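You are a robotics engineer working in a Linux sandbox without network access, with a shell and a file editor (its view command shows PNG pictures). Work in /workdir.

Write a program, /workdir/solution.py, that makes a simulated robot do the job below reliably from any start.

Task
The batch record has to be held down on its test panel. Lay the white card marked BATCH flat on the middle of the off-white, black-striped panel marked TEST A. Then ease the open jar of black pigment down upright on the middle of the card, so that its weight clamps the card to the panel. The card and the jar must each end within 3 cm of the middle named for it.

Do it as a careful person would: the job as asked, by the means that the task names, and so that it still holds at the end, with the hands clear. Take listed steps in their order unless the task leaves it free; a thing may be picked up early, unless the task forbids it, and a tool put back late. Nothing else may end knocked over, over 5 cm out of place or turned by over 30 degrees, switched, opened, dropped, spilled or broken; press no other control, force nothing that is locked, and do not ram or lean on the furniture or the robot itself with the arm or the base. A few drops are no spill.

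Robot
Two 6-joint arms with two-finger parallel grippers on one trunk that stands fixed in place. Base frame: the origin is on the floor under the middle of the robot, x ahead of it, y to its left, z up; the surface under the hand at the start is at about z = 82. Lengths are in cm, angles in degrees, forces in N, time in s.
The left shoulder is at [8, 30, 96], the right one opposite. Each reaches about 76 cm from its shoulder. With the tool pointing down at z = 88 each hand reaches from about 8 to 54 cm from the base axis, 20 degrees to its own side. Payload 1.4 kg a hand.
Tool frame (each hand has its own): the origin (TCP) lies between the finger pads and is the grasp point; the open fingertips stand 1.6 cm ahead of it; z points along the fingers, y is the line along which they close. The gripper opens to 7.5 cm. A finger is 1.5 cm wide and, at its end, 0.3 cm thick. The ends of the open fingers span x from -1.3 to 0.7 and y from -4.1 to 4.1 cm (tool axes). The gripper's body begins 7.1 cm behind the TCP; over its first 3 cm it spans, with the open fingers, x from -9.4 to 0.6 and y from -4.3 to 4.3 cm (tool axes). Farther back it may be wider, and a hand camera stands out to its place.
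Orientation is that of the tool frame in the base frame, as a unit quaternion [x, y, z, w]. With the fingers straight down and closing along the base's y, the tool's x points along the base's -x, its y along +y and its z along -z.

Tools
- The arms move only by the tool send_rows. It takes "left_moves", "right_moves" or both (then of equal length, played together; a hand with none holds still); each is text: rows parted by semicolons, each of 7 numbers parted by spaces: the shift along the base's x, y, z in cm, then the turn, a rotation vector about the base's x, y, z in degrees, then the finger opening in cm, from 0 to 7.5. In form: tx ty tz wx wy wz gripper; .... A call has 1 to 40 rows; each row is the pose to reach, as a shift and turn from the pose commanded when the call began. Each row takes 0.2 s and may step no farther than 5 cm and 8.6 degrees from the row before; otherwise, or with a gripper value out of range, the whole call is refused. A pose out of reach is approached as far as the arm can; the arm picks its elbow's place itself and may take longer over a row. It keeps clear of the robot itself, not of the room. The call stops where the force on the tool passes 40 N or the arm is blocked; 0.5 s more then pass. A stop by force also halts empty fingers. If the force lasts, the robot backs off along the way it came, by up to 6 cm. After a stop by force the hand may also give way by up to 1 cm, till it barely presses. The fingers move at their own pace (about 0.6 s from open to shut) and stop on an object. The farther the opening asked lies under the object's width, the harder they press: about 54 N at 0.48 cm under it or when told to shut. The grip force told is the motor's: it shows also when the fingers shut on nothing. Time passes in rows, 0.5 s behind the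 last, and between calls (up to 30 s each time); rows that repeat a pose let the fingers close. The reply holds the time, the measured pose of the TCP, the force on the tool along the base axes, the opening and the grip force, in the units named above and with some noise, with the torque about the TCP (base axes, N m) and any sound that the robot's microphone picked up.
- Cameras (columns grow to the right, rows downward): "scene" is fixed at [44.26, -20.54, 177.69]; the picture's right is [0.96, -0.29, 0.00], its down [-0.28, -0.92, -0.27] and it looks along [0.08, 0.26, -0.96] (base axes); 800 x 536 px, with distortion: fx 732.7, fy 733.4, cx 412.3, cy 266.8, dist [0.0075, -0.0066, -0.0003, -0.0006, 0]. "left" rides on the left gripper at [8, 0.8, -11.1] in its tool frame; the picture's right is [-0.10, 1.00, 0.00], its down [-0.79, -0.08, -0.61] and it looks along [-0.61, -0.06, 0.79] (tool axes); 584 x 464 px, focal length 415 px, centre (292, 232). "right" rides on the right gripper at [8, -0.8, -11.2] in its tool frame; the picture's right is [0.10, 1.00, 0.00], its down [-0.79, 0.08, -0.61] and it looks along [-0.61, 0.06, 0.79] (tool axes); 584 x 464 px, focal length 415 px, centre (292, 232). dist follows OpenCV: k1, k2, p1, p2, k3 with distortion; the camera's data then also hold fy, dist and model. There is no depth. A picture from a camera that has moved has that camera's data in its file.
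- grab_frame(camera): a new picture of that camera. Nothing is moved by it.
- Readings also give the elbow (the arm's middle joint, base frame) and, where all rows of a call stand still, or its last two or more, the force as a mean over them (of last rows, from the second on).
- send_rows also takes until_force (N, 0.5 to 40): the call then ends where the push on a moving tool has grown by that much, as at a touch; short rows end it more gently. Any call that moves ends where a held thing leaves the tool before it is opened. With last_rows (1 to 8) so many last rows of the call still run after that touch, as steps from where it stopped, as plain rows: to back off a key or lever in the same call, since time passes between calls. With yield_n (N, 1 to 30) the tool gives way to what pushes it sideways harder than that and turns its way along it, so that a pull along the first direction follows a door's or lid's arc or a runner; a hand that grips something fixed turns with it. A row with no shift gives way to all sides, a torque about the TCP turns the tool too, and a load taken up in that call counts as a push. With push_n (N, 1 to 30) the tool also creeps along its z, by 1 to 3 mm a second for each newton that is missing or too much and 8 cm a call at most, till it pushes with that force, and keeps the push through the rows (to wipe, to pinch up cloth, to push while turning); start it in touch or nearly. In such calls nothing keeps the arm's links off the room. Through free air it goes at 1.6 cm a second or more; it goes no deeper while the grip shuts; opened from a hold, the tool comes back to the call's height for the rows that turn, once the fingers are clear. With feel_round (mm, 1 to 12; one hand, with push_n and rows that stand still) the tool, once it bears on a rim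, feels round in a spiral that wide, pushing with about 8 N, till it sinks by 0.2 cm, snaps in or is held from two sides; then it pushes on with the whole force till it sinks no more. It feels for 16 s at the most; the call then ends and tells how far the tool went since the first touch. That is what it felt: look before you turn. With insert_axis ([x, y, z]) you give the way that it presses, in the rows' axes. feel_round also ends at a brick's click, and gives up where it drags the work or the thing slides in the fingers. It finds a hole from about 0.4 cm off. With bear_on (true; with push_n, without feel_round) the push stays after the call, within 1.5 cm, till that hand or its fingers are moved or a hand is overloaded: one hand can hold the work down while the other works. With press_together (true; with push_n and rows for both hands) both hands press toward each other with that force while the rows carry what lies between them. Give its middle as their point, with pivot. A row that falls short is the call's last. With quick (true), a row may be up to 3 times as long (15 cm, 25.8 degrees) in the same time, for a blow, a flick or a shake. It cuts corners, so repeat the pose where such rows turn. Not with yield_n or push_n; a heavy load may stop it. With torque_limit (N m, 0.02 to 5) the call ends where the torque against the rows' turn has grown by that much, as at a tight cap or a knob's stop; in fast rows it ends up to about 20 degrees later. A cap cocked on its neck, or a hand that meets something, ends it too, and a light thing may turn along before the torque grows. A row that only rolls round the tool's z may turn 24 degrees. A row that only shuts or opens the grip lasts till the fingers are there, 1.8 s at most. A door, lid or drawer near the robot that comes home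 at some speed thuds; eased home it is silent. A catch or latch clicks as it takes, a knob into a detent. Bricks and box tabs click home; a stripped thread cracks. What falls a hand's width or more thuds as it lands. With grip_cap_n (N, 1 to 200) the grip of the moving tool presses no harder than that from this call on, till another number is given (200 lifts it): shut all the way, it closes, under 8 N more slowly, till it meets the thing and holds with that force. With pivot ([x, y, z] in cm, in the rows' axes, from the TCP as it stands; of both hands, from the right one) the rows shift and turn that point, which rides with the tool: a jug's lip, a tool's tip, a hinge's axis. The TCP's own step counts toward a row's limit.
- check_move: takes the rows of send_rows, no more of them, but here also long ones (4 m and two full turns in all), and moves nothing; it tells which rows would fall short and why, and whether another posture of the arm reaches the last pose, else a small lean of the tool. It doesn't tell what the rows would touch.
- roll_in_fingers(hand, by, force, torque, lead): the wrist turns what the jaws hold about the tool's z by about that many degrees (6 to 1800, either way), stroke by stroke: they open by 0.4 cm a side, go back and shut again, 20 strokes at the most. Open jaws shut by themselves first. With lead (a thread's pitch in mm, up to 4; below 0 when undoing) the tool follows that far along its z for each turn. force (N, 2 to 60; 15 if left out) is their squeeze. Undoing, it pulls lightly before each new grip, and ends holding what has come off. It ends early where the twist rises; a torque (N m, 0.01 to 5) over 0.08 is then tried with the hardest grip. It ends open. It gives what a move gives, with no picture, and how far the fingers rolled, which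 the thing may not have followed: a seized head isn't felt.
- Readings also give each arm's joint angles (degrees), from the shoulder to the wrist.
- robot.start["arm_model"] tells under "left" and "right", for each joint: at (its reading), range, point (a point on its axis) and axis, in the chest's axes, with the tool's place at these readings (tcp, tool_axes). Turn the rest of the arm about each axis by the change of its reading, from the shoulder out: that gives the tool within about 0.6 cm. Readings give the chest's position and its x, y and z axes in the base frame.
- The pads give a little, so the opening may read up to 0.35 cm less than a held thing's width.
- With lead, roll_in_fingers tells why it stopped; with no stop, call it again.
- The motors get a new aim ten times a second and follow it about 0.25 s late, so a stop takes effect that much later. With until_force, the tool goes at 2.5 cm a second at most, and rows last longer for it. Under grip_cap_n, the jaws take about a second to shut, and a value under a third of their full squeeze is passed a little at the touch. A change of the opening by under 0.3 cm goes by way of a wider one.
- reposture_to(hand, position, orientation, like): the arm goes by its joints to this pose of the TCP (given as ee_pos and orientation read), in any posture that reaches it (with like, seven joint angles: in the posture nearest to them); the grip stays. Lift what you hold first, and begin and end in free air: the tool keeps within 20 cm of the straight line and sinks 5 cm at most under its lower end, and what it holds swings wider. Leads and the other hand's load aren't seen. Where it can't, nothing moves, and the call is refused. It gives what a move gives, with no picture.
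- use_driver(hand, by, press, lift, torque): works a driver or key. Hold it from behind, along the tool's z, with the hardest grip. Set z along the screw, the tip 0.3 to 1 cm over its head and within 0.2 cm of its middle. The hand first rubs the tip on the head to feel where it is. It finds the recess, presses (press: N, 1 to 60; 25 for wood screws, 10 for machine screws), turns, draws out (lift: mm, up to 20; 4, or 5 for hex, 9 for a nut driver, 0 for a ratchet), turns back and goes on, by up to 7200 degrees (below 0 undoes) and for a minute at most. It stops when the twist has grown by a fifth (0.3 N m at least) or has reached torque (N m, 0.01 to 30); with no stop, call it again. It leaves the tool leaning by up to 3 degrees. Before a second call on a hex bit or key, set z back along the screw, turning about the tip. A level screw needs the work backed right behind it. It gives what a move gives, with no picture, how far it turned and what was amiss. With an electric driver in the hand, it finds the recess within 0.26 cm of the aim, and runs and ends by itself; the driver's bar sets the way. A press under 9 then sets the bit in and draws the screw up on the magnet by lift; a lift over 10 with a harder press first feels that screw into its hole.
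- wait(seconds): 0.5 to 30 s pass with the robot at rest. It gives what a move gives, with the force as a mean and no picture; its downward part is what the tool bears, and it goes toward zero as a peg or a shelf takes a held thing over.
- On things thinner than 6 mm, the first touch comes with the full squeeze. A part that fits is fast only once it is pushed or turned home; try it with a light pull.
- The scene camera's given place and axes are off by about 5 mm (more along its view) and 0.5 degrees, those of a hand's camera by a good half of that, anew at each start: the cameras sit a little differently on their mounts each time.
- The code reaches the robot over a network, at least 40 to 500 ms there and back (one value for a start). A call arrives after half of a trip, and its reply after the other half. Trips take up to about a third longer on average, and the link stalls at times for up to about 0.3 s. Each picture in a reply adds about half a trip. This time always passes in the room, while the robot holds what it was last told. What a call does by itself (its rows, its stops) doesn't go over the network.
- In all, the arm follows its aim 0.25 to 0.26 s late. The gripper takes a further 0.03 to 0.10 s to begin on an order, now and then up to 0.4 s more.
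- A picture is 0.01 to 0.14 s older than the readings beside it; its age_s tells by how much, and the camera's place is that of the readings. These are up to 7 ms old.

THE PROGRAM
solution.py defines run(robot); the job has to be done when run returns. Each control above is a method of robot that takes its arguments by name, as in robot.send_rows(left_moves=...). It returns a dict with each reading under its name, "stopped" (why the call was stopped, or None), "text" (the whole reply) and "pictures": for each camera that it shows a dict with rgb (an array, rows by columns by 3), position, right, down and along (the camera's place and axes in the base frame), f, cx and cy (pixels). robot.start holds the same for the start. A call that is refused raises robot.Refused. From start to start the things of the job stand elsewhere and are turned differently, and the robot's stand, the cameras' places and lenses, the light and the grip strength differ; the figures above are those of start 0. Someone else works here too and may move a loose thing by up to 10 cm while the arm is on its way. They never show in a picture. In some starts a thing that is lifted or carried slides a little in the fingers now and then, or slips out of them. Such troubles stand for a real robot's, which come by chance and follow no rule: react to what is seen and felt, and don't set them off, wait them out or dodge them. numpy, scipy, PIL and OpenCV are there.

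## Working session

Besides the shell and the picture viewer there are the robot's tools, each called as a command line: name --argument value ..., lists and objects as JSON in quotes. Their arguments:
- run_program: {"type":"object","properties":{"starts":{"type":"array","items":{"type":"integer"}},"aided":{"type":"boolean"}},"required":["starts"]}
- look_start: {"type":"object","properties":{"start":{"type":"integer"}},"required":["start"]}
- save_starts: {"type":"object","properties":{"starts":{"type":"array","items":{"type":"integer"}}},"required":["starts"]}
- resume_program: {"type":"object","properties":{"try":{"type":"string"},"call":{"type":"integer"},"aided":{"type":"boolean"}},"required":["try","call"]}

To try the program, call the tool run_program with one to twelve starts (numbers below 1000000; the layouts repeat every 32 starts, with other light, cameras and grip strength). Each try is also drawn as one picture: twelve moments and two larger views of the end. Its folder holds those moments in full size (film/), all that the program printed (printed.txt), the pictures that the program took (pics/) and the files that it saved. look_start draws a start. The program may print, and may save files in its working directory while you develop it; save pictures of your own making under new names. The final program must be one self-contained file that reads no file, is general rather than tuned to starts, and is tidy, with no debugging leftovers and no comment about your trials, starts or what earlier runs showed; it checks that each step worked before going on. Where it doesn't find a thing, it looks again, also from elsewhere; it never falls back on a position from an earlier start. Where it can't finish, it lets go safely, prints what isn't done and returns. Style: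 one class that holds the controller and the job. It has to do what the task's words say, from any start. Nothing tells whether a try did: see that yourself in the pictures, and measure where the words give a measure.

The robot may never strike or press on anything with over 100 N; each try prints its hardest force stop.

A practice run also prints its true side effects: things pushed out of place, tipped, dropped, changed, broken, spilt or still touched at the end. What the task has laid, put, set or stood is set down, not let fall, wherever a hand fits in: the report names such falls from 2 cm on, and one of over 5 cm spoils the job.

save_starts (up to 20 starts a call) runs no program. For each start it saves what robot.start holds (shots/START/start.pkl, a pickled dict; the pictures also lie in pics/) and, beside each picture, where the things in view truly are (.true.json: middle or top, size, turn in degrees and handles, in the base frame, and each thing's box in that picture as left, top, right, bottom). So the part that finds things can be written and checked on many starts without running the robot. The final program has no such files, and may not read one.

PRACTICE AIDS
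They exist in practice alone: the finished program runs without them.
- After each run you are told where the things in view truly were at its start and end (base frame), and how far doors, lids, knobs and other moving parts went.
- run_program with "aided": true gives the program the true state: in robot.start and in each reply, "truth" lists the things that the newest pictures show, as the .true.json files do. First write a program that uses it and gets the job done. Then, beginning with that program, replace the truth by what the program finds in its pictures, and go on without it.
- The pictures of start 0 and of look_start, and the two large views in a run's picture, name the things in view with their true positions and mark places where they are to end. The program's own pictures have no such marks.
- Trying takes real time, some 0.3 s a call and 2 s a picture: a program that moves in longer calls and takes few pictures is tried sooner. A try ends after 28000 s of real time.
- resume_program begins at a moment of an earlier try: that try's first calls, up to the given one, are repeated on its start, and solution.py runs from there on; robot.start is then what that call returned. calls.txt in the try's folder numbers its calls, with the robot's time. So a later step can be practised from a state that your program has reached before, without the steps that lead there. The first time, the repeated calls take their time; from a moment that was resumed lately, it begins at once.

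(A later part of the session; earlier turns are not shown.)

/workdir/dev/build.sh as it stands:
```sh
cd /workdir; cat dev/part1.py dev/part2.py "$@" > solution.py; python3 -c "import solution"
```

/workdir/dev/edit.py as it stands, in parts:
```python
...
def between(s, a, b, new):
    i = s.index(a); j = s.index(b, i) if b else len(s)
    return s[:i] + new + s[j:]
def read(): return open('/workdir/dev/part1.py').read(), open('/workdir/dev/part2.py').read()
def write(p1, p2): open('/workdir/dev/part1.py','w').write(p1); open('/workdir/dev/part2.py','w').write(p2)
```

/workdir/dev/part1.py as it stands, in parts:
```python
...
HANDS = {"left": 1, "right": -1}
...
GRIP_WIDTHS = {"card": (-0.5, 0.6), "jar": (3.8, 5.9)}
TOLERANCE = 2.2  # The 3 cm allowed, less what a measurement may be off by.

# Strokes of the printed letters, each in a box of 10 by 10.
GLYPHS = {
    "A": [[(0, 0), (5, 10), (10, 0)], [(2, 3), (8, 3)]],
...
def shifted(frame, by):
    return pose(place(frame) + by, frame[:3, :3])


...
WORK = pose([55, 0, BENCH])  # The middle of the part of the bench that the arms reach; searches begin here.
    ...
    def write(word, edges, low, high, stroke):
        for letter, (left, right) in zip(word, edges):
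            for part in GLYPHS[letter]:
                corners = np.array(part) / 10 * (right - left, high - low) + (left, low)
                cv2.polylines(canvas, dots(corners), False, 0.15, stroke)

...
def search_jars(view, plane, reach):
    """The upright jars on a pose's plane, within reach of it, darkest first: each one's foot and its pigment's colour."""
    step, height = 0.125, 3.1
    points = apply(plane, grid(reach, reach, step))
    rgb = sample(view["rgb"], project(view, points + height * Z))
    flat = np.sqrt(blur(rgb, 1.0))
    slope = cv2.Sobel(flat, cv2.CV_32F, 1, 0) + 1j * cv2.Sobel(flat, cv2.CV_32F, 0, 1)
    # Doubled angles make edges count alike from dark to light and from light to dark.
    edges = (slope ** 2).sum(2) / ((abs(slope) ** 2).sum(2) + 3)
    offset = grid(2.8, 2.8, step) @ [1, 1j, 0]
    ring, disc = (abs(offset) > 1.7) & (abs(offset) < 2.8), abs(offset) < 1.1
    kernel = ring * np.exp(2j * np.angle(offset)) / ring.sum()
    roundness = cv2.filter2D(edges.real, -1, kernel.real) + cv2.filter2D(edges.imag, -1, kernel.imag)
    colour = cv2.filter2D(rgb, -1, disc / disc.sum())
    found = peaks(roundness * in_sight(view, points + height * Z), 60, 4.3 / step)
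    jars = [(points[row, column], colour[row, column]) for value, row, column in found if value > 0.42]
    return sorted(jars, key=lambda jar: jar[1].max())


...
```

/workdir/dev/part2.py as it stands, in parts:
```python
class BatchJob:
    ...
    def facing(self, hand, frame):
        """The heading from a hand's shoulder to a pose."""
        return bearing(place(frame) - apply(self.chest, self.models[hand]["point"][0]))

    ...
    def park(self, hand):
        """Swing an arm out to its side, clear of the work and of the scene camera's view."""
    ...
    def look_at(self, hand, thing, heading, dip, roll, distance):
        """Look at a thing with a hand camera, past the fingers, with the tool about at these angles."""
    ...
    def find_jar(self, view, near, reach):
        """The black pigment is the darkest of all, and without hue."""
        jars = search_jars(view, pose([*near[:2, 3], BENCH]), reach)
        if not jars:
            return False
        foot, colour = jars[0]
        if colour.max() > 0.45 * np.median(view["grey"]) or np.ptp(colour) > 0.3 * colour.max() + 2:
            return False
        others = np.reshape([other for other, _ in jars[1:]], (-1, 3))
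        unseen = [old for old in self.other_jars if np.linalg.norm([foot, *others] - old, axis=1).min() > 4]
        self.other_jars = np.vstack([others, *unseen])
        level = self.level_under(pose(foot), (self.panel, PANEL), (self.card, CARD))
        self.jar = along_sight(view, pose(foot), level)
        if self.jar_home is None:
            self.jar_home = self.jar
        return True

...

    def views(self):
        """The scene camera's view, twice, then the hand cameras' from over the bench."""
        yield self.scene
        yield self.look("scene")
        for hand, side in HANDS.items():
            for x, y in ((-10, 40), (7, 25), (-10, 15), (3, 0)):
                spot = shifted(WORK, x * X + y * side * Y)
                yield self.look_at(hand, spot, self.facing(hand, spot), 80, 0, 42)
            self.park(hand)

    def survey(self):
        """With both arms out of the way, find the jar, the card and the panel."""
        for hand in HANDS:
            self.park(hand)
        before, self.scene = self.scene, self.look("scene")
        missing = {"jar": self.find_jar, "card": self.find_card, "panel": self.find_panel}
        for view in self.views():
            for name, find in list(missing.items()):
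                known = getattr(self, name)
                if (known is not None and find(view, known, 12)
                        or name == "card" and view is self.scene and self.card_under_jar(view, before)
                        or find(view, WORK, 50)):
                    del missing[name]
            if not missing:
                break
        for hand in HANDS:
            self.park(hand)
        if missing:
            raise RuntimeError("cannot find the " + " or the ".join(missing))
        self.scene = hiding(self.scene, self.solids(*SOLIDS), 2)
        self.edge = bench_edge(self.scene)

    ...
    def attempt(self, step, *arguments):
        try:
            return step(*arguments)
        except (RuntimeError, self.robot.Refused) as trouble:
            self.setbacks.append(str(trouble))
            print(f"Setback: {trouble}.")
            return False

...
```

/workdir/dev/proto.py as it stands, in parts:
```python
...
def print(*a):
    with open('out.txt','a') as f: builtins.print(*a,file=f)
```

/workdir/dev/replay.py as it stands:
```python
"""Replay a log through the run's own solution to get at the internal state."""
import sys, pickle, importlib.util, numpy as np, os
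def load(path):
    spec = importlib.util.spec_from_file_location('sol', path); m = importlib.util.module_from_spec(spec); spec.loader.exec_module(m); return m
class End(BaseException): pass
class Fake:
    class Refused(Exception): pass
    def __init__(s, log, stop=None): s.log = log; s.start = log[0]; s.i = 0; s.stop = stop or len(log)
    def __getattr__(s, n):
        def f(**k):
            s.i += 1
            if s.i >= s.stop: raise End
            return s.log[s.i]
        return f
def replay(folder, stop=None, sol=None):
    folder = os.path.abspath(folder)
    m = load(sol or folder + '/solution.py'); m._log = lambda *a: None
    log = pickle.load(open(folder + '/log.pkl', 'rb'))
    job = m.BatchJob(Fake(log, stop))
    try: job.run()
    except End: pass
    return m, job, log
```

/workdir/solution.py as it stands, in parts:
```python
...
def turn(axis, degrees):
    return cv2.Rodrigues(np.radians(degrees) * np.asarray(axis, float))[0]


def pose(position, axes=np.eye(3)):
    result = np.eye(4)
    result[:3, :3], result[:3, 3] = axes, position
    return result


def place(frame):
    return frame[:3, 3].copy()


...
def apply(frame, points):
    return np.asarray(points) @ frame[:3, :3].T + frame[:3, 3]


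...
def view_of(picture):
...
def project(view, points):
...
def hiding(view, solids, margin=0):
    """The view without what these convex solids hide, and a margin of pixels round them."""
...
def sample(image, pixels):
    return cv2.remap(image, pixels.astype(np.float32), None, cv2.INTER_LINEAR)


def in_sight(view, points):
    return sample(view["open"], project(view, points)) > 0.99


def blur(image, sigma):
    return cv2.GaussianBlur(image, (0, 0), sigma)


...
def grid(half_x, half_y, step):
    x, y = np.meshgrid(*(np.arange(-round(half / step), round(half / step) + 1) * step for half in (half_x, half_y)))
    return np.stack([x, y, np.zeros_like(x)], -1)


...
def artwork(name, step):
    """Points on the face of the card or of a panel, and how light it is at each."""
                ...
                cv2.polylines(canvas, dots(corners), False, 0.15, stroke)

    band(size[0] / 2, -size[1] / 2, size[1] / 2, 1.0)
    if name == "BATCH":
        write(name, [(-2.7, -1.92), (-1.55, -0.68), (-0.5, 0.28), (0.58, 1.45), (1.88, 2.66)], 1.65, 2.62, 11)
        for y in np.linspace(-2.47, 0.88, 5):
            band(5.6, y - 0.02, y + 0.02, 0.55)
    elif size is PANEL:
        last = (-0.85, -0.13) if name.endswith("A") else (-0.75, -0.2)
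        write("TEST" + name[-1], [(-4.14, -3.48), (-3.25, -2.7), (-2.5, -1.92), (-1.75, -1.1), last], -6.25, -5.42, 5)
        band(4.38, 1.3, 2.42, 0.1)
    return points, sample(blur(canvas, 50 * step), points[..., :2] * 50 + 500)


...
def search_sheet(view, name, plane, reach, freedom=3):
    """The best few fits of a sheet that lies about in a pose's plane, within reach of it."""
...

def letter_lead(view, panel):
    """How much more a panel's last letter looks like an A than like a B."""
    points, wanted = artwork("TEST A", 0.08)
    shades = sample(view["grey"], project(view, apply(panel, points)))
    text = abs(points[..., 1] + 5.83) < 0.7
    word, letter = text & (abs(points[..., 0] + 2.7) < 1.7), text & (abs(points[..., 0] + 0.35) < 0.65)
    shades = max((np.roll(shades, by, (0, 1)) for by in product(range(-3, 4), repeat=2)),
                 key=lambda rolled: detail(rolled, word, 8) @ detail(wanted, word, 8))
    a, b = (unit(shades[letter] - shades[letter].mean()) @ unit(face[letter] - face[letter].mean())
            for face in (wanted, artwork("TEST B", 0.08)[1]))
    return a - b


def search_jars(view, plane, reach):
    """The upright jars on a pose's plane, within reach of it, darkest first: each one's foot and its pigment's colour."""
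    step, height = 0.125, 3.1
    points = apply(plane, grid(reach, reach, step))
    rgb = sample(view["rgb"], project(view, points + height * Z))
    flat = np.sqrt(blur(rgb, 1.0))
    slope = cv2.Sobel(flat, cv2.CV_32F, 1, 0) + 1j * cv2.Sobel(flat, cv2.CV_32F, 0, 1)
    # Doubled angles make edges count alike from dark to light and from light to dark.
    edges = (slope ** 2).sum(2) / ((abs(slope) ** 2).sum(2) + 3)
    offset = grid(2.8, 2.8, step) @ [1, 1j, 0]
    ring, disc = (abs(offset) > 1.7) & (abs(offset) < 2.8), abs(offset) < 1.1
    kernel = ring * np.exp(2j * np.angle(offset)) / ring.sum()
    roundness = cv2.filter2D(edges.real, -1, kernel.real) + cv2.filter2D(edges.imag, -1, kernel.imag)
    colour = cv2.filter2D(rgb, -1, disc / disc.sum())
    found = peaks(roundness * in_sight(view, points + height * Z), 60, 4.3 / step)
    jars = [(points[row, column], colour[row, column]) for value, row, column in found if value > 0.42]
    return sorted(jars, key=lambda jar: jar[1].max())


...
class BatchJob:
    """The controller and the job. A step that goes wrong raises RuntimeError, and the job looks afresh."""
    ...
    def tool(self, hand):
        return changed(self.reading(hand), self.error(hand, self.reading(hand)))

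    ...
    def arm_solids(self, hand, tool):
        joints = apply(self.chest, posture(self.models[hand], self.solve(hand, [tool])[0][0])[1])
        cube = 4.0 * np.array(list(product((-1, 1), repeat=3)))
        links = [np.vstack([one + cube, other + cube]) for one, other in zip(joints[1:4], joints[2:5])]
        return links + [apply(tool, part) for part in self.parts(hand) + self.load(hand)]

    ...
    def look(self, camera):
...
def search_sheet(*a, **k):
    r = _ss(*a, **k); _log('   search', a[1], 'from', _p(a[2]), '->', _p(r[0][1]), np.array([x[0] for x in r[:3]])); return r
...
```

```bash
cd /workdir && cat > dev/tcol.py <<'EOF'
from replay import *
import cv2, glob, json
from multiprocessing import Pool
cv2.setNumThreads(1)
m = load('solution.py'); m._log = lambda *a: None
def one(d):
    st = pickle.load(open(d + '/start.pkl', 'rb')); job = m.BatchJob(Fake([st]))
    v = m.hiding(job.scene, [s for h in m.HANDS for s in job.arm_solids(h, job.tool(h))], 8)
    T = json.load(open(d + '/pics/000_scene.true.json'))['things']
    jar = next(t['centre'] for t in T if t['name']=='pigment jar')
    jars = m.search_jars(v, m.WORK, 50)
    pts = m.apply(m.WORK, m.grid(12, 40, 0.5) + [3,0,0])
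    ok = m.in_sight(v, pts)
    bench = np.median(m.sample(v['rgb'], m.project(v, pts))[ok], 0)
    return dict(n=int(d[6:]), jar=np.array(jar), jars=jars, bench=bench, med=np.median(v['rgb'], (0,1)), mean=v['rgb'].mean((0,1)), grey=np.median(v['grey']))
R = Pool(2).map(one, sorted(glob.glob('shots/*')))
pickle.dump(R, open('/tmp/col.pkl','wb'))
EOF
time python3 dev/tcol.py; cat > dev/tcol2.py <<'EOF'
import pickle, numpy as np, cv2
np.set_printoptions(precision=2, suppress=True)
R = pickle.load(open('/tmp/col.pkl','rb'))
ims=[]
for key in ('grey','med','bench'):
    im=np.full((500,500,3),255,np.uint8); im2=im.copy()
    B=[];O=[]
    for r in R:
        for f,c in r['jars']:
            k=c/r[key]
            black=np.linalg.norm(f[:2]-r['jar'][:2])<3.2 and c is r['jars'][0][1]
            (B if black else O).append((*k, r['n'], *f[:2]))
    B=np.array(B);O=np.array(O)
    print(key,len(B),len(R),'black max',np.sort(B[:,:3].max(1))[[0,-3,-2,-1]],'sat',np.sort(np.ptp(B[:,:3],axis=1)/B[:,:3].max(1))[[0,-3,-2,-1]], 'mean', np.sort(B[:,:3].mean(1))[[0,-1]])
    for lim in (0.5,0.6,0.7):
        o=O[O[:,:3].max(1)<lim]; s=np.ptp(o[:,:3],axis=1)/o[:,:3].max(1)
        print('  others under',lim,len(o),'sat min',np.sort(s)[:4], o[s.argmin()] if len(o) else '')
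    for S,col in ((O[O[:,:3].max(1)<0.8],(0,0,255)),(B,(0,0,0))):
        for k in S:
            cv2.circle(im,(int(250+160*np.log(k[0]/k[1])),int(250-160*np.log(k[2]/k[1]))),1,col,-1)
            cv2.circle(im2,(int(600*k[:3].max()),int(500-500*np.ptp(k[:3])/k[:3].max())),1,col,-1)
    ims.append(np.vstack([im,im2]))
cv2.imwrite('/tmp/c.png',np.hstack(ims))
for r in R:
    if np.linalg.norm(r['jars'][0][0][:2]-r['jar'][:2])>3.2: print(r['n'], r['jar'], r['jars'][:2])
EOF
python3 dev/tcol2.py
```

```text
grey 182 182 black max [0.11 0.29 0.29 0.36] sat [0.01 0.36 0.36 0.37] mean [0.1  0.33]
  others under 0.5 165 sat min [0.47 0.5  0.52 0.55] [   0.38    0.25    0.2  1615.     91.5    -0.12]
  others under 0.6 361 sat min [0.47 0.49 0.5  0.52] [   0.38    0.25    0.2  1615.     91.5    -0.12]
  others under 0.7 617 sat min [0.34 0.37 0.37 0.38] [   0.44    0.47    0.67 1009.     99.75  -25.38]
med 182 182 black max [0.12 0.33 0.33 0.39] sat [0.14 0.41 0.42 0.43] mean [0.1  0.33]
  others under 0.5 310 sat min [0.43 0.44 0.45 0.46] [   0.37    0.25    0.21 1615.     91.5    -0.12]
  others under 0.6 587 sat min [0.42 0.43 0.44 0.44] [     0.56      0.4       0.32 320005.       93.12    -20.25]
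  others under 0.7 816 sat min [0.39 0.42 0.43 0.44] [  0.69   0.48   0.42 328.    81.12 -28.38]
bench 182 182 black max [0.11 0.29 0.29 0.37] sat [0.13 0.38 0.38 0.39] mean [0.09 0.32]
  others under 0.5 383 sat min [0.42 0.44 0.45 0.45] [     0.47      0.33      0.27 320005.       93.12    -20.25]
  others under 0.6 684 sat min [0.42 0.44 0.45 0.45] [     0.47      0.33      0.27 320005.       93.12    -20.25]
  others under 0.7 963 sat min [0.2  0.27 0.33 0.4 ] [  0.55   0.49   0.62 654.   101.12 -22.  ]
real	0m31.948s
user	0m50.431s
sys	0m4.774s
```

View /tmp/c.png

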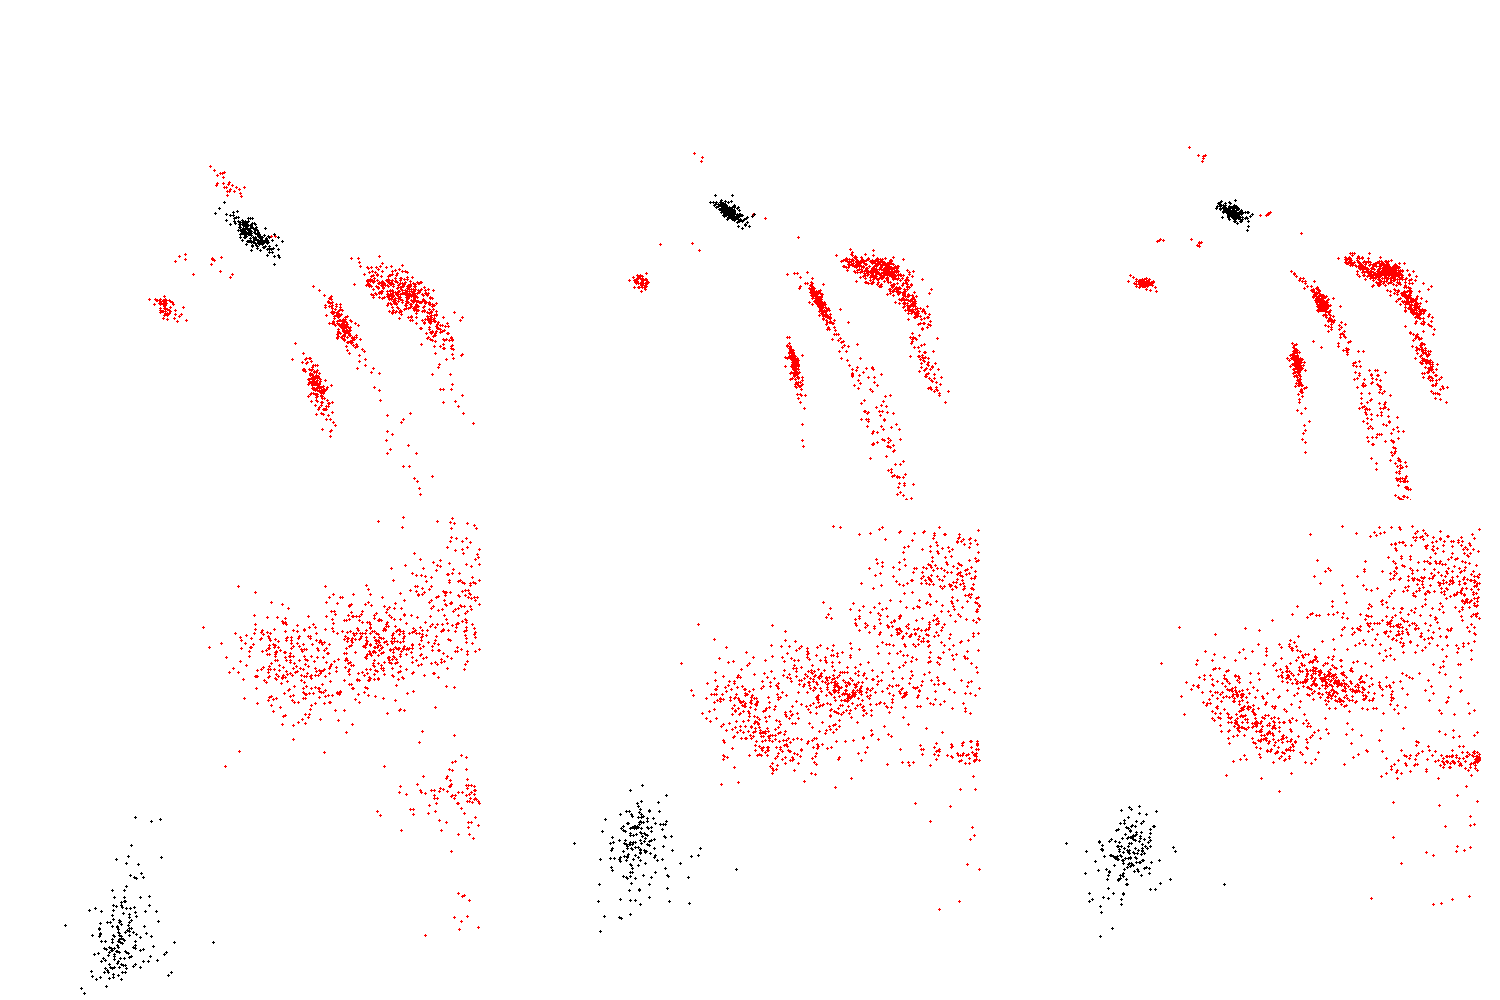

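```bash
cd /workdir && cat > dev/tcol3.py <<'EOF'
import pickle, numpy as np, glob, sys
sys.path.insert(0,'/workdir')
import solution as S
np.set_printoptions(precision=2, suppress=True)
R = pickle.load(open('/tmp/col.pkl','rb'))
def stats(R, tag):
  for tint in ((1.1,1,0.85),(1.12,1,0.82)):
    B=[];O=[]
    for r in R:
        for f,c in r['jars']:
            k=(c+2)/r['med']*tint
            black=np.linalg.norm(f[:2]-r['jar'][:2])<3.2 and c is r['jars'][0][1]
            (B if black else O).append((k.max(), k.min()/k.max()))
    B=np.array(B);O=np.array(O)
    print(tag,tint,len(B),'black lvl',np.sort(B[:,0])[-3:],'even',np.sort(B[:,1])[:3], 'others(<0.55) even', np.sort(O[O[:,0]<0.55,1])[-4:], 'others(even>.6) lvl', np.sort(O[O[:,1]>0.6,0])[:4])
stats(R,'shots')
Q=[];H=[]
for d in sorted(glob.glob('runs/0[12]*')):
    try: log = pickle.load(open(d+'/log.pkl','rb'))
    except Exception as e: continue
    sc = [r['pictures']['scene'] for r in log[1:] if 'scene' in r.get('pictures',{})]
    if not sc: continue
    for p in (sc[-1],):
        v = S.view_of(p); jars = S.search_jars(v, S.WORK, 50)
        Q.append(dict(jars=jars, jar=jars[0][0], med=np.median(v['rgb'],(0,1))))
    j0 = S.search_jars(S.view_of(sc[0]), S.WORK, 50)[0][0]
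    for r in log[1:]:
        for h in S.HANDS:
            if h in r.get('pictures',{}):
                v = S.view_of(r['pictures'][h]); jars = S.search_jars(v, S.pose(j0), 14)
                if jars: H.append(dict(jars=jars, jar=j0, med=np.median(v['rgb'],(0,1))))
stats(Q,'ends'); stats(H,'hands')
EOF
python3 dev/tcol3.py
```

```text
shots (1.1, 1, 0.85) 182 black lvl [0.3  0.31 0.36] even [0.78 0.79 0.79] others(<0.55) even [0.44 0.44 0.46 0.46] others(even>.6) lvl [0.71 0.75 0.78 0.78]
shots (1.12, 1, 0.82) 182 black lvl [0.3  0.31 0.35] even [0.82 0.83 0.84] others(<0.55) even [0.41 0.42 0.43 0.43] others(even>.6) lvl [0.7  0.72 0.72 0.73]
ends (1.1, 1, 0.85) 39 black lvl [0.31 0.35 0.46] even [0.31 0.77 0.81] others(<0.55) even [0.43 0.44 0.44 0.47] others(even>.6) lvl [0.78 0.79 0.81 0.82]
ends (1.12, 1, 0.82) 39 black lvl [0.31 0.36 0.47] even [0.3  0.81 0.85] others(<0.55) even [0.41 0.41 0.41 0.44] others(even>.6) lvl [0.79 0.79 0.81 0.82]
hands (1.1, 1, 0.85) 21 black lvl [1.1  1.2  1.26] even [0.79 0.82 0.83] others(<0.55) even [] others(even>.6) lvl [0.69 0.7  0.75 0.79]
hands (1.12, 1, 0.82) 21 black lvl [1.1  1.21 1.27] even [0.75 0.78 0.79] others(<0.55) even [] others(even>.6) lvl [0.66 0.69 0.71 0.75]
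```

```bash
cd /workdir && cat dev/replay.py; cat > dev/tcol4.py <<'EOF'
import pickle, numpy as np, glob, sys, cv2
sys.path.insert(0,'/workdir')
import solution as S
S._log=lambda *a:None
np.set_printoptions(precision=2, suppress=True)
class R:
    Refused=KeyError
    def __init__(s,log): s.start=log[0]
    def grab_frame(s,camera): return s.cur
log = pickle.load(open('runs/020_start1615/log.pkl','rb'))
rb=R(log); job=S.BatchJob(rb)
ims=[]
first=True
for r in log[1:]:
    if 'left_ee_pos' in r: job.now=r
    for cam in r.get('pictures',{}):
        rb.cur=r
        v=job.look(cam)
        if cam=='scene':
            if first: job.scene=v; first=False
            continue
        jars=S.search_jars(v,S.WORK,50)
        med=np.median(v['rgb'][v['open']>0],0)
        im=v['rgb'][...,::-1].astype(np.uint8).copy()
        for f,c in jars: cv2.circle(im,tuple(int(x) for x in S.project(v,f+3.1*S.Z)),4,(0,255,0),-1)
        if jars:
            k=(jars[0][1]+2)/med*(1.12,1,0.82)
            print(len(ims),cam,len(jars),jars[0][0],jars[0][1],med,np.median(v['rgb'],(0,1)),round(k.max(),2),round(k.min()/k.max(),2))
        ims.append(cv2.resize(im,None,fx=0.5,fy=0.5))
ims=(ims+[ims[0]*0]*5)[:20]
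cv2.imwrite('/tmp/c.png',np.vstack([np.hstack(ims[i:i+5]) for i in range(0,20,5)]))
EOF
python3 dev/tcol4.py
```

```text
"""Replay a log through the run's own solution to get at the internal state."""
import sys, pickle, importlib.util, numpy as np, os
def load(path):
    spec = importlib.util.spec_from_file_location('sol', path); m = importlib.util.module_from_spec(spec); spec.loader.exec_module(m); return m
class End(BaseException): pass
class Fake:
    class Refused(Exception): pass
    def __init__(s, log, stop=None): s.log = log; s.start = log[0]; s.i = 0; s.stop = stop or len(log)
    def __getattr__(s, n):
        def f(**k):
            s.i += 1
            if s.i >= s.stop: raise End
            return s.log[s.i]
        return f
def replay(folder, stop=None, sol=None):
    folder = os.path.abspath(folder)
    m = load(sol or folder + '/solution.py'); m._log = lambda *a: None
    log = pickle.load(open(folder + '/log.pkl', 'rb'))
    job = m.BatchJob(Fake(log, stop))
    try: job.run()
    except End: pass
    return m, job, log
0 left 4 [89.62  2.88 82.  ] [121.48 131.5   86.52] [173. 170. 160.] [159. 153. 145.] 0.8 0.57
2 left 1 [72.75 -0.5  82.  ] [116.23 114.97 112.7 ] [140. 132. 125.] [125. 119. 113.] 0.95 0.8
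5 left 4 [ 41.62 -11.    82.  ] [71.5  73.91 82.42] [137. 127. 115.] [118. 111. 104.] 0.6 0.99
6 left 6 [ 42.5  -11.88  82.  ] [69.71 72.09 79.75] [139. 130. 117.] [124. 115. 106.] 0.58 0.99
7 right 2 [ 76.25 -12.    82.  ] [130.4  160.07 155.35] [140. 136. 131.] [117. 115. 110.] 1.19 0.83
8 right 4 [ 76.38 -12.25  82.  ] [ 60.52 101.89  82.51] [143. 140. 134.] [122. 120. 116.] 0.74 0.66
9 right 4 [ 43.62 -14.62  82.  ] [107.74 115.97 126.71] [135. 133. 126.] [115. 112. 107.] 0.91 0.92
10 right 8 [82.12 -1.12 82.  ] [159.78 140.54 127.08] [142. 139. 130.] [128. 124. 118.] 1.28 0.64
12 left 1 [69.38 -0.38 82.  ] [184.4  183.39 179.97] [148. 139. 125.] [123. 116. 108.] 1.41 0.85
13 left 2 [ 41.62 -11.    82.  ] [72.96 75.54 83.77] [140. 130. 118.] [121. 114. 106.] 0.6 0.99
14 left 7 [ 42.5  -11.88  82.  ] [72.68 74.75 82.94] [144. 134. 121.] [128. 118. 109.] 0.58 0.99
15 right 1 [ 76.12 -12.    82.  ] [131.08 157.83 152.41] [144. 139. 134.] [119. 117. 111.] 1.15 0.82
16 right 5 [ 44.5  -13.25  82.  ] [35.53 39.26 45.11] [146. 144. 138.] [125. 123. 119.] 0.29 0.97
```

View /tmp/c.png

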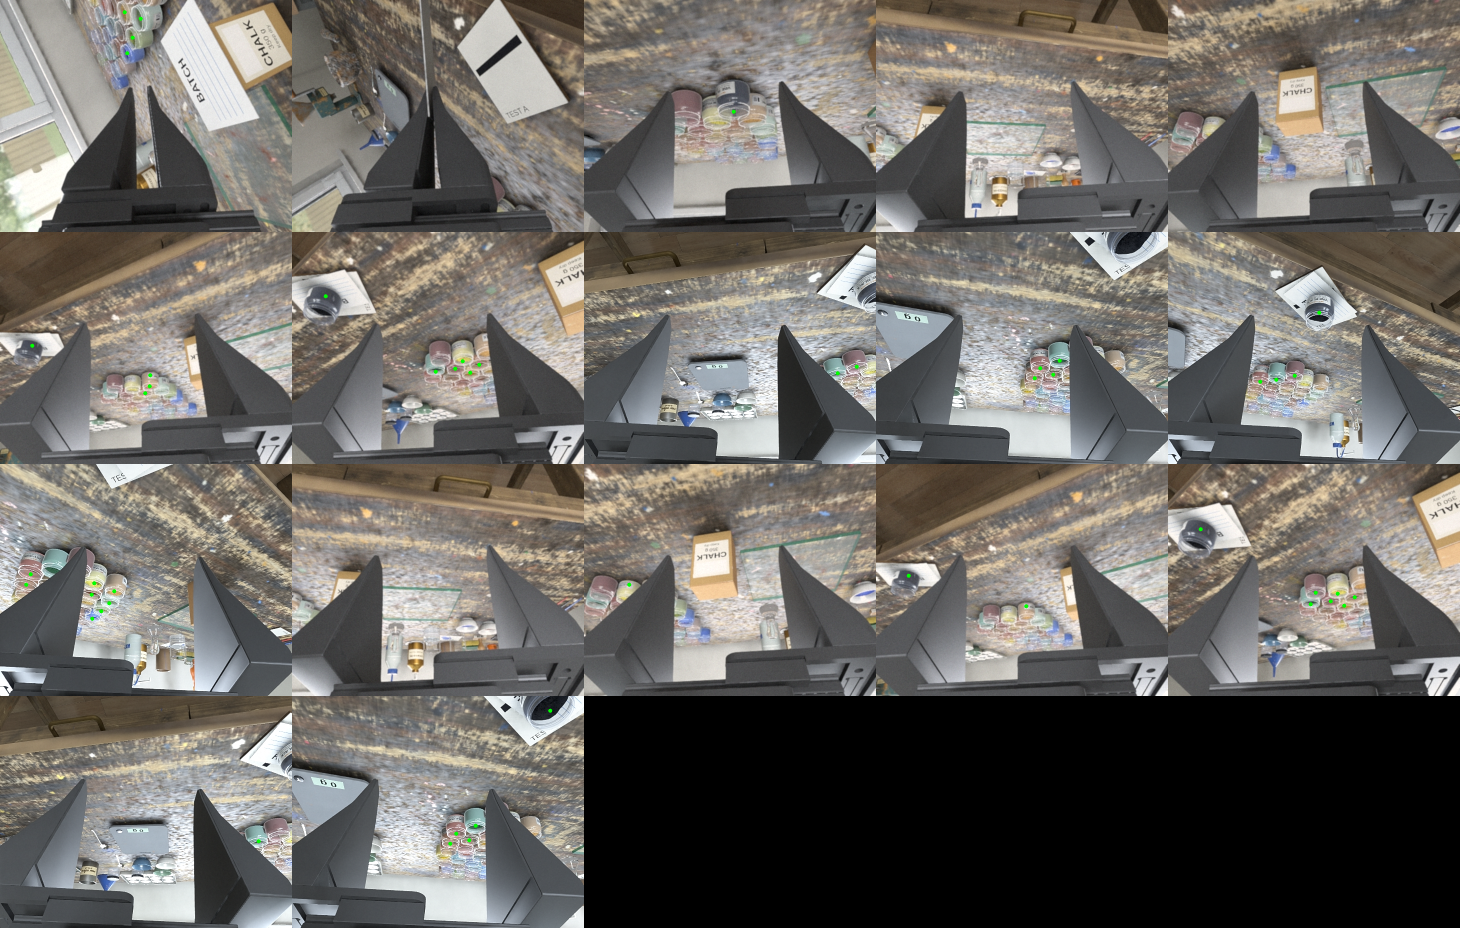

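```bash
cd /workdir/dev && cat edit.py && python3 - <<'EOF'
p1=open('part1.py').read(); p2=open('part2.py').read()
def rep(s,a,b):
    assert s.count(a)==1,(a,s.count(a)); return s.replace(a,b)
p1=rep(p1,"""TOLERANCE = 2.2  # The 3 cm allowed, less what a measurement may be off by.
""","""TOLERANCE = 2.2  # The 3 cm allowed, less what a measurement may be off by.

WOOD = np.array([1.12, 1.0, 0.82])  # The tint of bench and floor, which fill most of any picture.
""")
p1=rep(p1,'''    """The upright jars on a pose's plane, within reach of it, darkest first: each one's foot and its pigment's colour."""''',
'''    """The upright jars within reach of a pose, darkest first: each one's foot and its pigment's colour, less cast."""''')
p1=rep(p1,"    colour = cv2.filter2D(rgb, -1, disc / disc.sum())\n","    colour = (cv2.filter2D(rgb, -1, disc / disc.sum()) + 2) * WOOD / np.median(view[\"rgb\"], (0, 1))\n")
p2=rep(p2,'''colour.max() > 0.45 * np.median(view["grey"]) or np.ptp(colour) > 0.3 * colour.max() + 2''','''colour.max() > 0.55 or colour.min() < 0.62 * colour.max()''')
p2=rep(p2,'''    def views(self):
        """The scene camera's view, twice, then the hand cameras' from over the bench."""
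        yield self.scene
        yield self.look("scene")
        for hand, side in HANDS.items():
            for x, y in ((-10, 40), (7, 25), (-10, 15), (3, 0)):
                spot = shifted(WORK, x * X + y * side * Y)
                yield self.look_at(hand, spot, self.facing(hand, spot), 80, 0, 42)
            self.park(hand)
''','''    def views(self, sought):
        """The scene camera's view, twice; then the hand cameras', of where the sought things were and all about."""
        yield self.scene
        yield self.look("scene")
        for hand, side in HANDS.items():
            spots = [getattr(self, name) for name in sought]
            spots += [shifted(WORK, x * X + y * side * Y) for x, y in ((-10, 40), (7, 25), (-10, 15), (7, 5))]
            for spot in spots:
                if spot is not None and side * spot[1, 3] > -5:
                    if view := self.attempt(self.look_at, hand, spot, self.facing(hand, spot), 90, 0, 34):
                        yield view
            self.park(hand)
''')
p2=rep(p2,"for view in self.views():","for view in self.views(missing):")
open('part1.py','w').write(p1); open('part2.py','w').write(p2)
EOF
cd .. && sh dev/build.sh dev/hook.py && time python3 dev/tvis.py solution.py; cat dev/f.sh; cat dev/fault.py
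```

```text
def rep(s, a, b):
    assert s.count(a) >= 1, a
    return s.replace(a, b)
def between(s, a, b, new):
    i = s.index(a); j = s.index(b, i) if b else len(s)
    return s[:i] + new + s[j:]
def read(): return open('/workdir/dev/part1.py').read(), open('/workdir/dev/part2.py').read()
def write(p1, p2): open('/workdir/dev/part1.py','w').write(p1); open('/workdir/dev/part2.py','w').write(p2)
c_true   182 0.93(660) 0.95(640004) 0.95(320015) 0.95(1615) .. 0.97 .. 0.98(320007) 0.98(3) 0.98(5) 0.98(6409)
c_low    182 0.91(334) 0.93(337) 0.93(660) 0.94(329) .. 0.97 .. 0.98(96021) 0.98(5) 0.98(3) 0.98(6409)
c_false  182 0.33(960002) 0.36(640008) 0.36(971) 0.40(20) .. 0.51 .. 0.65(326) 0.65(320014) 0.65(640014) 0.66(640005)
c_z      182 -2.32(332) -2.17(339) -2.17(96006) -2.17(96013) .. -0.80 .. 0.70(660) 0.72(657) 0.80(320021) 0.86(96020)
c_err    182 0.03(96015) 0.07(320013) 0.09(332) 0.09(995) .. 0.72 .. 1.69(321) 1.71(334) 1.73(329) 1.78(96014)
j_err    182 0.06(2) 0.08(640011) 0.11(6402) 0.11(6407) .. 0.85 .. 1.96(329) 2.00(1) 2.03(10) 2.17(321)
p_A      105 0.92(971) 0.92(330) 0.92(96006) 0.93(320011) .. 0.97 .. 0.98(643) 0.98(329) 0.98(15) 0.98(338)
p_false  182 0.33(960001) 0.33(6401) 0.38(322) 0.39(640012) .. 0.69 .. 0.84(320011) 0.84(21) 0.85(320010) 0.86(960010)
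p_far    182 -0.11(325) -0.07(337) -0.06(1009) -0.06(6405) .. 0.42 .. 0.61(96001) 0.61(960013) 0.66(960003) 0.69(6415)
lead_A   105 0.16(975) 0.17(96008) 0.17(320003) 0.18(655) .. 0.27 .. 0.36(320011) 0.36(644) 0.37(324) 0.39(96011)
lead_B   28 -0.16(640005) -0.10(6404) -0.10(645) -0.09(325) .. -0.03 .. 0.05(5) 0.06(640004) 0.07(2) 0.17(960009)
echo "FAULTS = $1" > /tmp/faults.py; sh /workdir/dev/build.sh dev/hook.py dev/fault.py /tmp/faults.py


# ---- development fault injection
_LAY = {0:(51.8,-11.4),1:(40.7,-33.2),2:(41.7,-30.4),3:(46.5,-6.9),4:(42.3,4.3),5:(46.4,-22.4),6:(43.8,-22.6),7:(40.2,-12.4),8:(50.6,-7),9:(44.5,-17.3),10:(49.9,-26.6),11:(48.2,10.5),12:(48.6,-31.6),13:(40.7,-8.1),14:(47,-30.1),15:(44.2,-14.6),16:(40.4,-20),17:(57,-27),18:(47.7,-20.6),19:(50.7,-26.8),20:(40.2,-29.1),21:(48.9,-22.7)}
_YAW = [-17,149,-70,-108,-3,79,-81,29,-44,-15,164,180,83,23,-130,149,-26,84,125,56,25,138]
def _fault(s, kind):
    if not hasattr(s, '_f'):
        n = min(_LAY, key=lambda k: np.linalg.norm(place(s.panel)[:2] - _LAY[k]) + 0.3 * abs((bearing(s.panel[:3, 0]) - _YAW[k] + 180) % 360 - 180))
        s._f = FAULTS.get(n, (None,))
    if s._f[0] == kind:
        f, s._f = s._f, (None,); print('FAULT', f); _log('FAULT', f); return f
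def _patch(name):
    def deco(g):
        f = getattr(BatchJob, name); setattr(BatchJob, name, lambda s, *a, **k: g(f, s, *a, **k))
    return deco
def _raw(s, hand, rows, **k): s.now = s.robot.send_rows(**{f'{hand}_moves': rows}, **k); _log('RAW', s.now['stopped'], s.opening(hand), [l for l in s.now['text'].split('\n') if not l.startswith(('left', 'right', 'chest'))])
@_patch('lay_card')
def _(f, s):
    if x := _fault(s, 'off'):
        laying = s.laying
        s.laying = lambda *a: tuple(shifted(t, np.array([*x[1], 0])) for t in laying(*a))
        try: return f(s)
        finally: del s.laying
    if x := _fault(s, 'dropcard'):
        hand = s.holder
        s.go(hand, shifted(s.tool(hand), np.array(x[1], float)))
        _raw(s, hand, '0 0 0 0 0 0 5;' * 6 + '0 0 0 0 0 0 0;' * 4 + '0 0 0 0 0 0 0')
    return f(s)
@_patch('check_pinch')
def _(f, s, *a):
    f(s, *a)
    if _fault(s, 'return'): raise RuntimeError('injected')
    if _fault(s, 'letgo'): s.let_go(); raise RuntimeError('injected')
@_patch('stand_jar')
def _(f, s, spot):
    hand = s.holder
    if x := _fault(s, 'jaroff'): spot = shifted(spot, np.array([*x[1], 0]))
    if x := _fault(s, 'dropjar'):
        s.go(hand, shifted(s.tool(hand), x[1] * (place(spot) - place(s.tool(hand))) * (1, 1, 0)))
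        _raw(s, hand, '0 0 0 0 0 0 6.5;' * 4 + '0 0 0 0 0 0 0;' * 4 + '0 0 0 0 0 0 0')
    if x := _fault(s, 'weak'):
        _raw(s, hand, '0 0 1 0 0 0 0;0 0 2 0 0 0 0;' * 5 + '0 0 0 0 0 0 0', grip_cap_n=1)
        _raw(s, hand, '0 0 0 0 0 0 0', grip_cap_n=200)
    return f(s, spot)
real	6m35.954s
user	12m33.447s
sys	0m12.179s
```

```bash
cd /workdir && cat > dev/tlead.py <<'EOF'
from replay import *
import cv2, glob, json
from multiprocessing import Pool
cv2.setNumThreads(1)
m = load('solution.py'); m._log = lambda *a: None
def one(d):
    st = pickle.load(open(d + '/start.pkl', 'rb')); job = m.BatchJob(Fake([st]))
    v = m.hiding(job.scene, [s for h in m.HANDS for s in job.arm_solids(h, job.tool(h))], 8)
    T = json.load(open(d + '/pics/000_scene.true.json'))['things']
    get = lambda n, f=lambda t: True: next((m.pose([*t['centre'][:2], t['foot_top_z'][1]], m.turn(m.Z, t['yaw'])) for t in T if t['name'] == n and f(t)), None)
    card, A = get('batch board'), get('test panel', lambda t: t['centre'][1] < 40)
    B = m.pose(m.place(card) + [10.5, 50, -11.1], m.turn(m.Z, -94))
    out=[]
    for name,P in (('A',A),('B',B)):
        if P is None or m.in_sight(v, m.apply(P, m.grid(5,7,1))).mean()<0.4: continue
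        s,p=m.search_sheet(v,'TEST A',P,3)[0]
        if s>0.77:
            pts=m.apply(p, m.grid(3.2,1.2,0.05)+[-2,-5.8,0])
            im=m.sample(v['rgb'],m.project(v,pts))[::-1,:,::-1].astype(np.uint8).copy()
            vis=m.in_sight(v,m.apply(p, m.grid(2.4,0.7,0.1)+[-2,-5.83,0])).mean()
            out.append((name,m.letter_lead(v,p),int(d[6:]),s,vis,im))
    return out
R = sum(Pool(2).map(one, sorted(glob.glob('shots/*'))),[])
rows=[]
for name,sg in (('A',1),('B',-1)):
    r=sorted([x for x in R if x[0]==name and (name=='B' or x[4]>0.99)],key=lambda x:sg*x[1])
    print(name,len(r),[(round(x[1],2),x[2],round(x[3],2),round(x[4],2)) for x in r[:10]], 'median', r[len(r)//2][1])
    rows.append(np.hstack([x[5] for x in r[:5]])); rows.append(np.hstack([x[5] for x in r[5:10]]))
cv2.imwrite('/tmp/c.png',cv2.resize(np.vstack(rows),None,fx=2,fy=2))
EOF
python3 dev/tlead.py | sed 's/np.float[0-9]*//g'
```

```text
A 136 [((0.11), 1013, (0.98), (1.0)), ((0.16), 975, (0.98), (1.0)), ((0.17), 96008, (0.98), (1.0)), ((0.17), 320006, (0.96), (1.0)), ((0.17), 981, (0.97), (1.0)), ((0.18), 328, (0.98), (1.0)), ((0.18), 655, (0.98), (1.0)), ((0.18), 7, (0.97), (1.0)), ((0.18), 320004, (0.97), (1.0)), ((0.18), 657, (0.98), (1.0))] median 0.27218658
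B 77 [((0.14), 320015, (0.97), (0.56)), ((0.11), 7, (0.96), (1.0)), ((0.1), 655, (0.96), (1.0)), ((0.09), 6408, (0.96), (0.5)), ((0.09), 658, (0.95), (1.0)), ((0.07), 2, (0.96), (1.0)), ((0.06), 1615, (0.96), (1.0)), ((0.06), 15, (0.98), (0.61)), ((0.06), 660, (0.96), (0.5)), ((0.06), 336, (0.97), (0.88))] median -0.03117764
```

View /tmp/c.png

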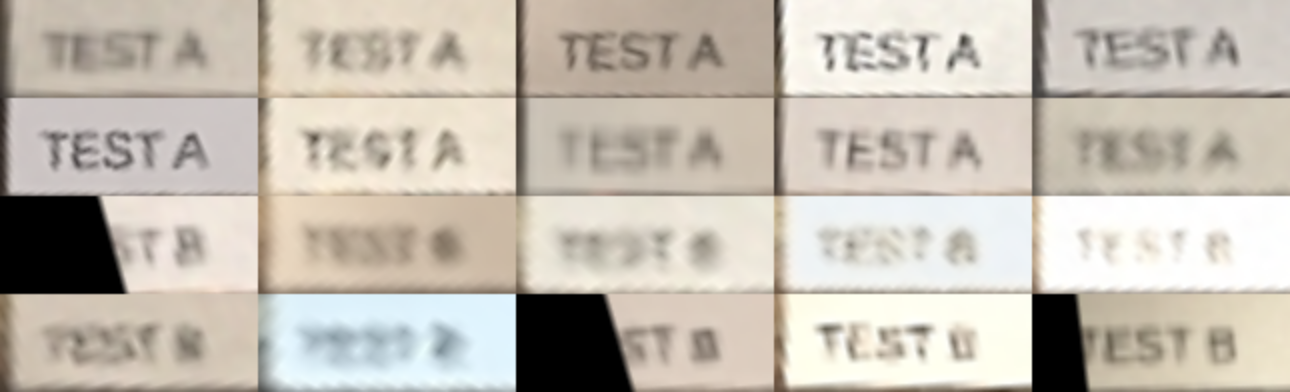

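```bash
cd /workdir && cat > dev/tlead2.py <<'EOF'
from replay import *
import cv2, glob, json
from multiprocessing import Pool
cv2.setNumThreads(1)
m = load('solution.py'); m._log = lambda *a: None
def slim(v): return {k:(v[k].astype(np.float16) if k in('grey','open') else v[k]) for k in ('pose','lens','dist','grey','open')}
def one(d):
    st = pickle.load(open(d + '/start.pkl', 'rb')); job = m.BatchJob(Fake([st]))
    v = m.hiding(job.scene, [s for h in m.HANDS for s in job.arm_solids(h, job.tool(h))], 8)
    T = json.load(open(d + '/pics/000_scene.true.json'))['things']
    get = lambda n, f=lambda t: True: next((m.pose([*t['centre'][:2], t['foot_top_z'][1]], m.turn(m.Z, t['yaw'])) for t in T if t['name'] == n and f(t)), None)
    card, A = get('batch board'), get('test panel', lambda t: t['centre'][1] < 40)
    B = m.pose(m.place(card) + [10.5, 50, -11.1], m.turn(m.Z, -94))
    out=[]
    for name,P in (('A',A),('B',B)):
        if P is None or m.in_sight(v, m.apply(P, m.grid(5,7,1))).mean()<0.4: continue
        s,p=m.search_sheet(v,'TEST A',P,3)[0]
        if s>0.77: out.append((name,int(d[6:]),slim(v),p))
    return out
def two(d):
    try: log = pickle.load(open(d+'/log.pkl','rb'))
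    except Exception: return []
    pics=[(c,p) for r in log[1:] for c,p in r.get('pictures',{}).items()]
    sc=[p for c,p in pics if c=='scene']; hd=[p for c,p in pics if c!='scene']
    if len(hd)<2: return []
    v=m.view_of(sc[0]); out=[]
    s,p=m.search_sheet(v,'TEST A',m.pose([48,-12,82.6]),25)[0]
    if s>0.85:
        out.append(('A',d[5:],slim(v),p))
        v=m.view_of(hd[1]); s,p=m.search_sheet(v,'TEST A',p,5,4)[0]
        if s>0.77: out.append(('H',d[5:],slim(v),p))
    return out
P=Pool(2)
R = sum(P.map(one, sorted(glob.glob('shots/*'))),[])+sum(P.map(two, sorted(glob.glob('runs/*'))),[])
pickle.dump(R,open('/tmp/lead.pkl','wb'))
rows=[]
for name in 'ABH':
    ims=[]
    for n,_,v,p in R:
        if n==name:
            v={**v,'grey':v['grey'].astype(np.float32),'open':v['open'].astype(np.float32)}
            pts=m.apply(p, m.grid(2.6,0.8,0.01)+[-2,-5.8,0])
            if m.in_sight(v,pts).all():
                im=m.sample(v['grey'],m.project(v,pts))[::-1]; ims.append(im/np.median(im))
    print(name,len(ims))
    for a in ([np.mean(ims,0)] if name!='H' else ims[-2:]):
        rows.append(np.clip((a-a.min())/(1.03-a.min()),0,1)*255)
for n in ('TEST A','TEST B'):
    pts,f=m.artwork(n,0.01); i,j=np.unravel_index(np.linalg.norm(pts-[-2,-5.8,0],axis=-1).argmin(),f.shape)
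    rows.append(f[i-80:i+81,j-260:j+261][::-1]*255)
im=np.vstack([np.hstack(rows[i:i+2]) for i in (0,2,4)]).astype(np.uint8)
im=cv2.cvtColor(im,cv2.COLOR_GRAY2BGR)
for k in (0,521):
    for x in range(60,521,100): im[::3,k+x]=(0,0,255)
cv2.imwrite('/tmp/c.png',im)
EOF
python3 dev/tlead2.py
```

```text
A 193
B 46
H 52
```

View /tmp/c.png

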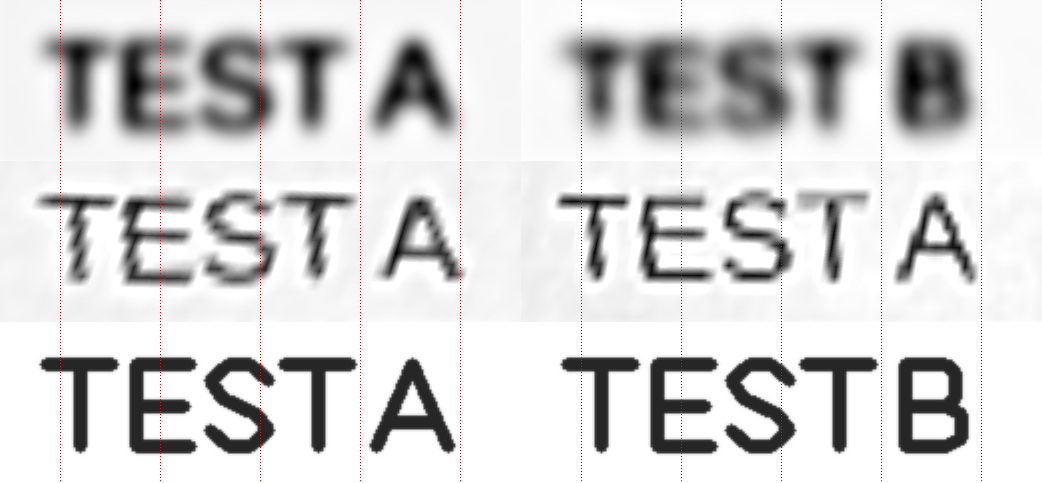

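```bash
cd /workdir/dev && python3 - <<'EOF'
from edit import *
p1,p2=read()
p1=rep(p1,'''        last = (-0.85, -0.13) if name.endswith("A") else (-0.75, -0.2)
        write("TEST" + name[-1], [(-4.14, -3.48), (-3.25, -2.7), (-2.5, -1.92), (-1.75, -1.1), last], -6.25, -5.42, 5)
''','''        last = (-0.8, -0.11) if name.endswith("A") else (-0.74, -0.22)
        write("TEST" + name[-1], [(-4.12, -3.54), (-3.3, -2.8), (-2.55, -2.02), (-1.77, -1.19), last], -6.25, -5.44, 5)
''')
p1=between(p1,'def letter_lead','def search_jars','''def letter_lead(view, panel):
    """About 1 where a panel's last letter is an A, about -1 where it is a B, and 0 where it cannot be read."""
    step, slack = 0.04, 6
    points = artwork("TEST A", step)[0]
    text = np.ix_(abs(points[:, 0, 1] + 5.85) < 0.95, abs(points[0, :, 0] + 2.1) < 2.55)
    if not in_sight(view, apply(panel, points[text])).all():
        return 0.0
    shades, fits = sample(view["grey"], project(view, apply(panel, points[text]))), []
    for sigma in (1, 2, 3, 4, 5):
        a, b = (blur(artwork(name, step)[1][text], sigma)[slack:-slack, slack:-slack] for name in ("TEST A", "TEST B"))
        _, score, _, (u, v) = cv2.minMaxLoc(cv2.matchTemplate(shades, a + b, cv2.TM_CCOEFF_NORMED))
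        parts = np.stack([a + b, a - b, np.ones_like(a)], -1).reshape(-1, 3)
        both, lead, _ = np.linalg.lstsq(parts, shades[v:v + a.shape[0], u:u + a.shape[1]].ravel(), rcond=None)[0]
        fits.append((score, lead / both if score > 0.5 else 0.0))
    return max(fits)[1]


''')
write(p1,p2)
EOF
cd .. && sh dev/build.sh dev/hook.py && cat > dev/tlead3.py <<'EOF'
from replay import *
import time
m = load('solution.py')
R=pickle.load(open('/tmp/lead.pkl','rb'))
t=time.time()
for name in 'ABH':
    x=[]
    for n,k,v,p in R:
        if n==name:
            v={**v,'grey':v['grey'].astype(np.float32),'open':v['open'].astype(np.float32)}
            x.append((round(float(m.letter_lead(v,p)),2),k))
    z=[k for a,k in x if a==0]; x=sorted([q for q in x if q[0]!=0],key=lambda q:q[0])
    print(name,len(x),'unread',len(z),x[:6],'..',x[len(x)//2][0],'..',x[-6:])
print(time.time()-t)
EOF
python3 dev/tlead3.py
```

```text
A 193 unread 26 [(0.43, '020_start1611'), (0.53, 640004), (0.54, 996), (0.61, 6411), (0.61, 661), (0.61, 964)] .. 0.87 .. [(1.19, 320008), (1.19, 640010), (1.2, 6418), (1.22, 331), (1.38, 1013), (1.52, 657)]
B 46 unread 31 [(-1.97, 7), (-1.25, 1009), (-1.25, 320005), (-0.95, 640005), (-0.94, 6405), (-0.91, 333)] .. -0.62 .. [(-0.25, 5), (-0.25, 658), (-0.2, 2), (0.01, 640004), (0.05, 975), (0.24, 655)]
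H 42 unread 11 [(0.35, '020_start1605'), (0.49, '020_start1601'), (0.64, '016_start35'), (0.7, '016_start137'), (0.7, '017_start137'), (0.7, '018_start137')] .. 1.02 .. [(1.24, '020_start1615'), (1.26, '010_start20'), (1.27, '020_start1618'), (1.3, '015_start47'), (1.61, '008_start5'), (1.72, '009_start10')]
1.6218950748443604
```

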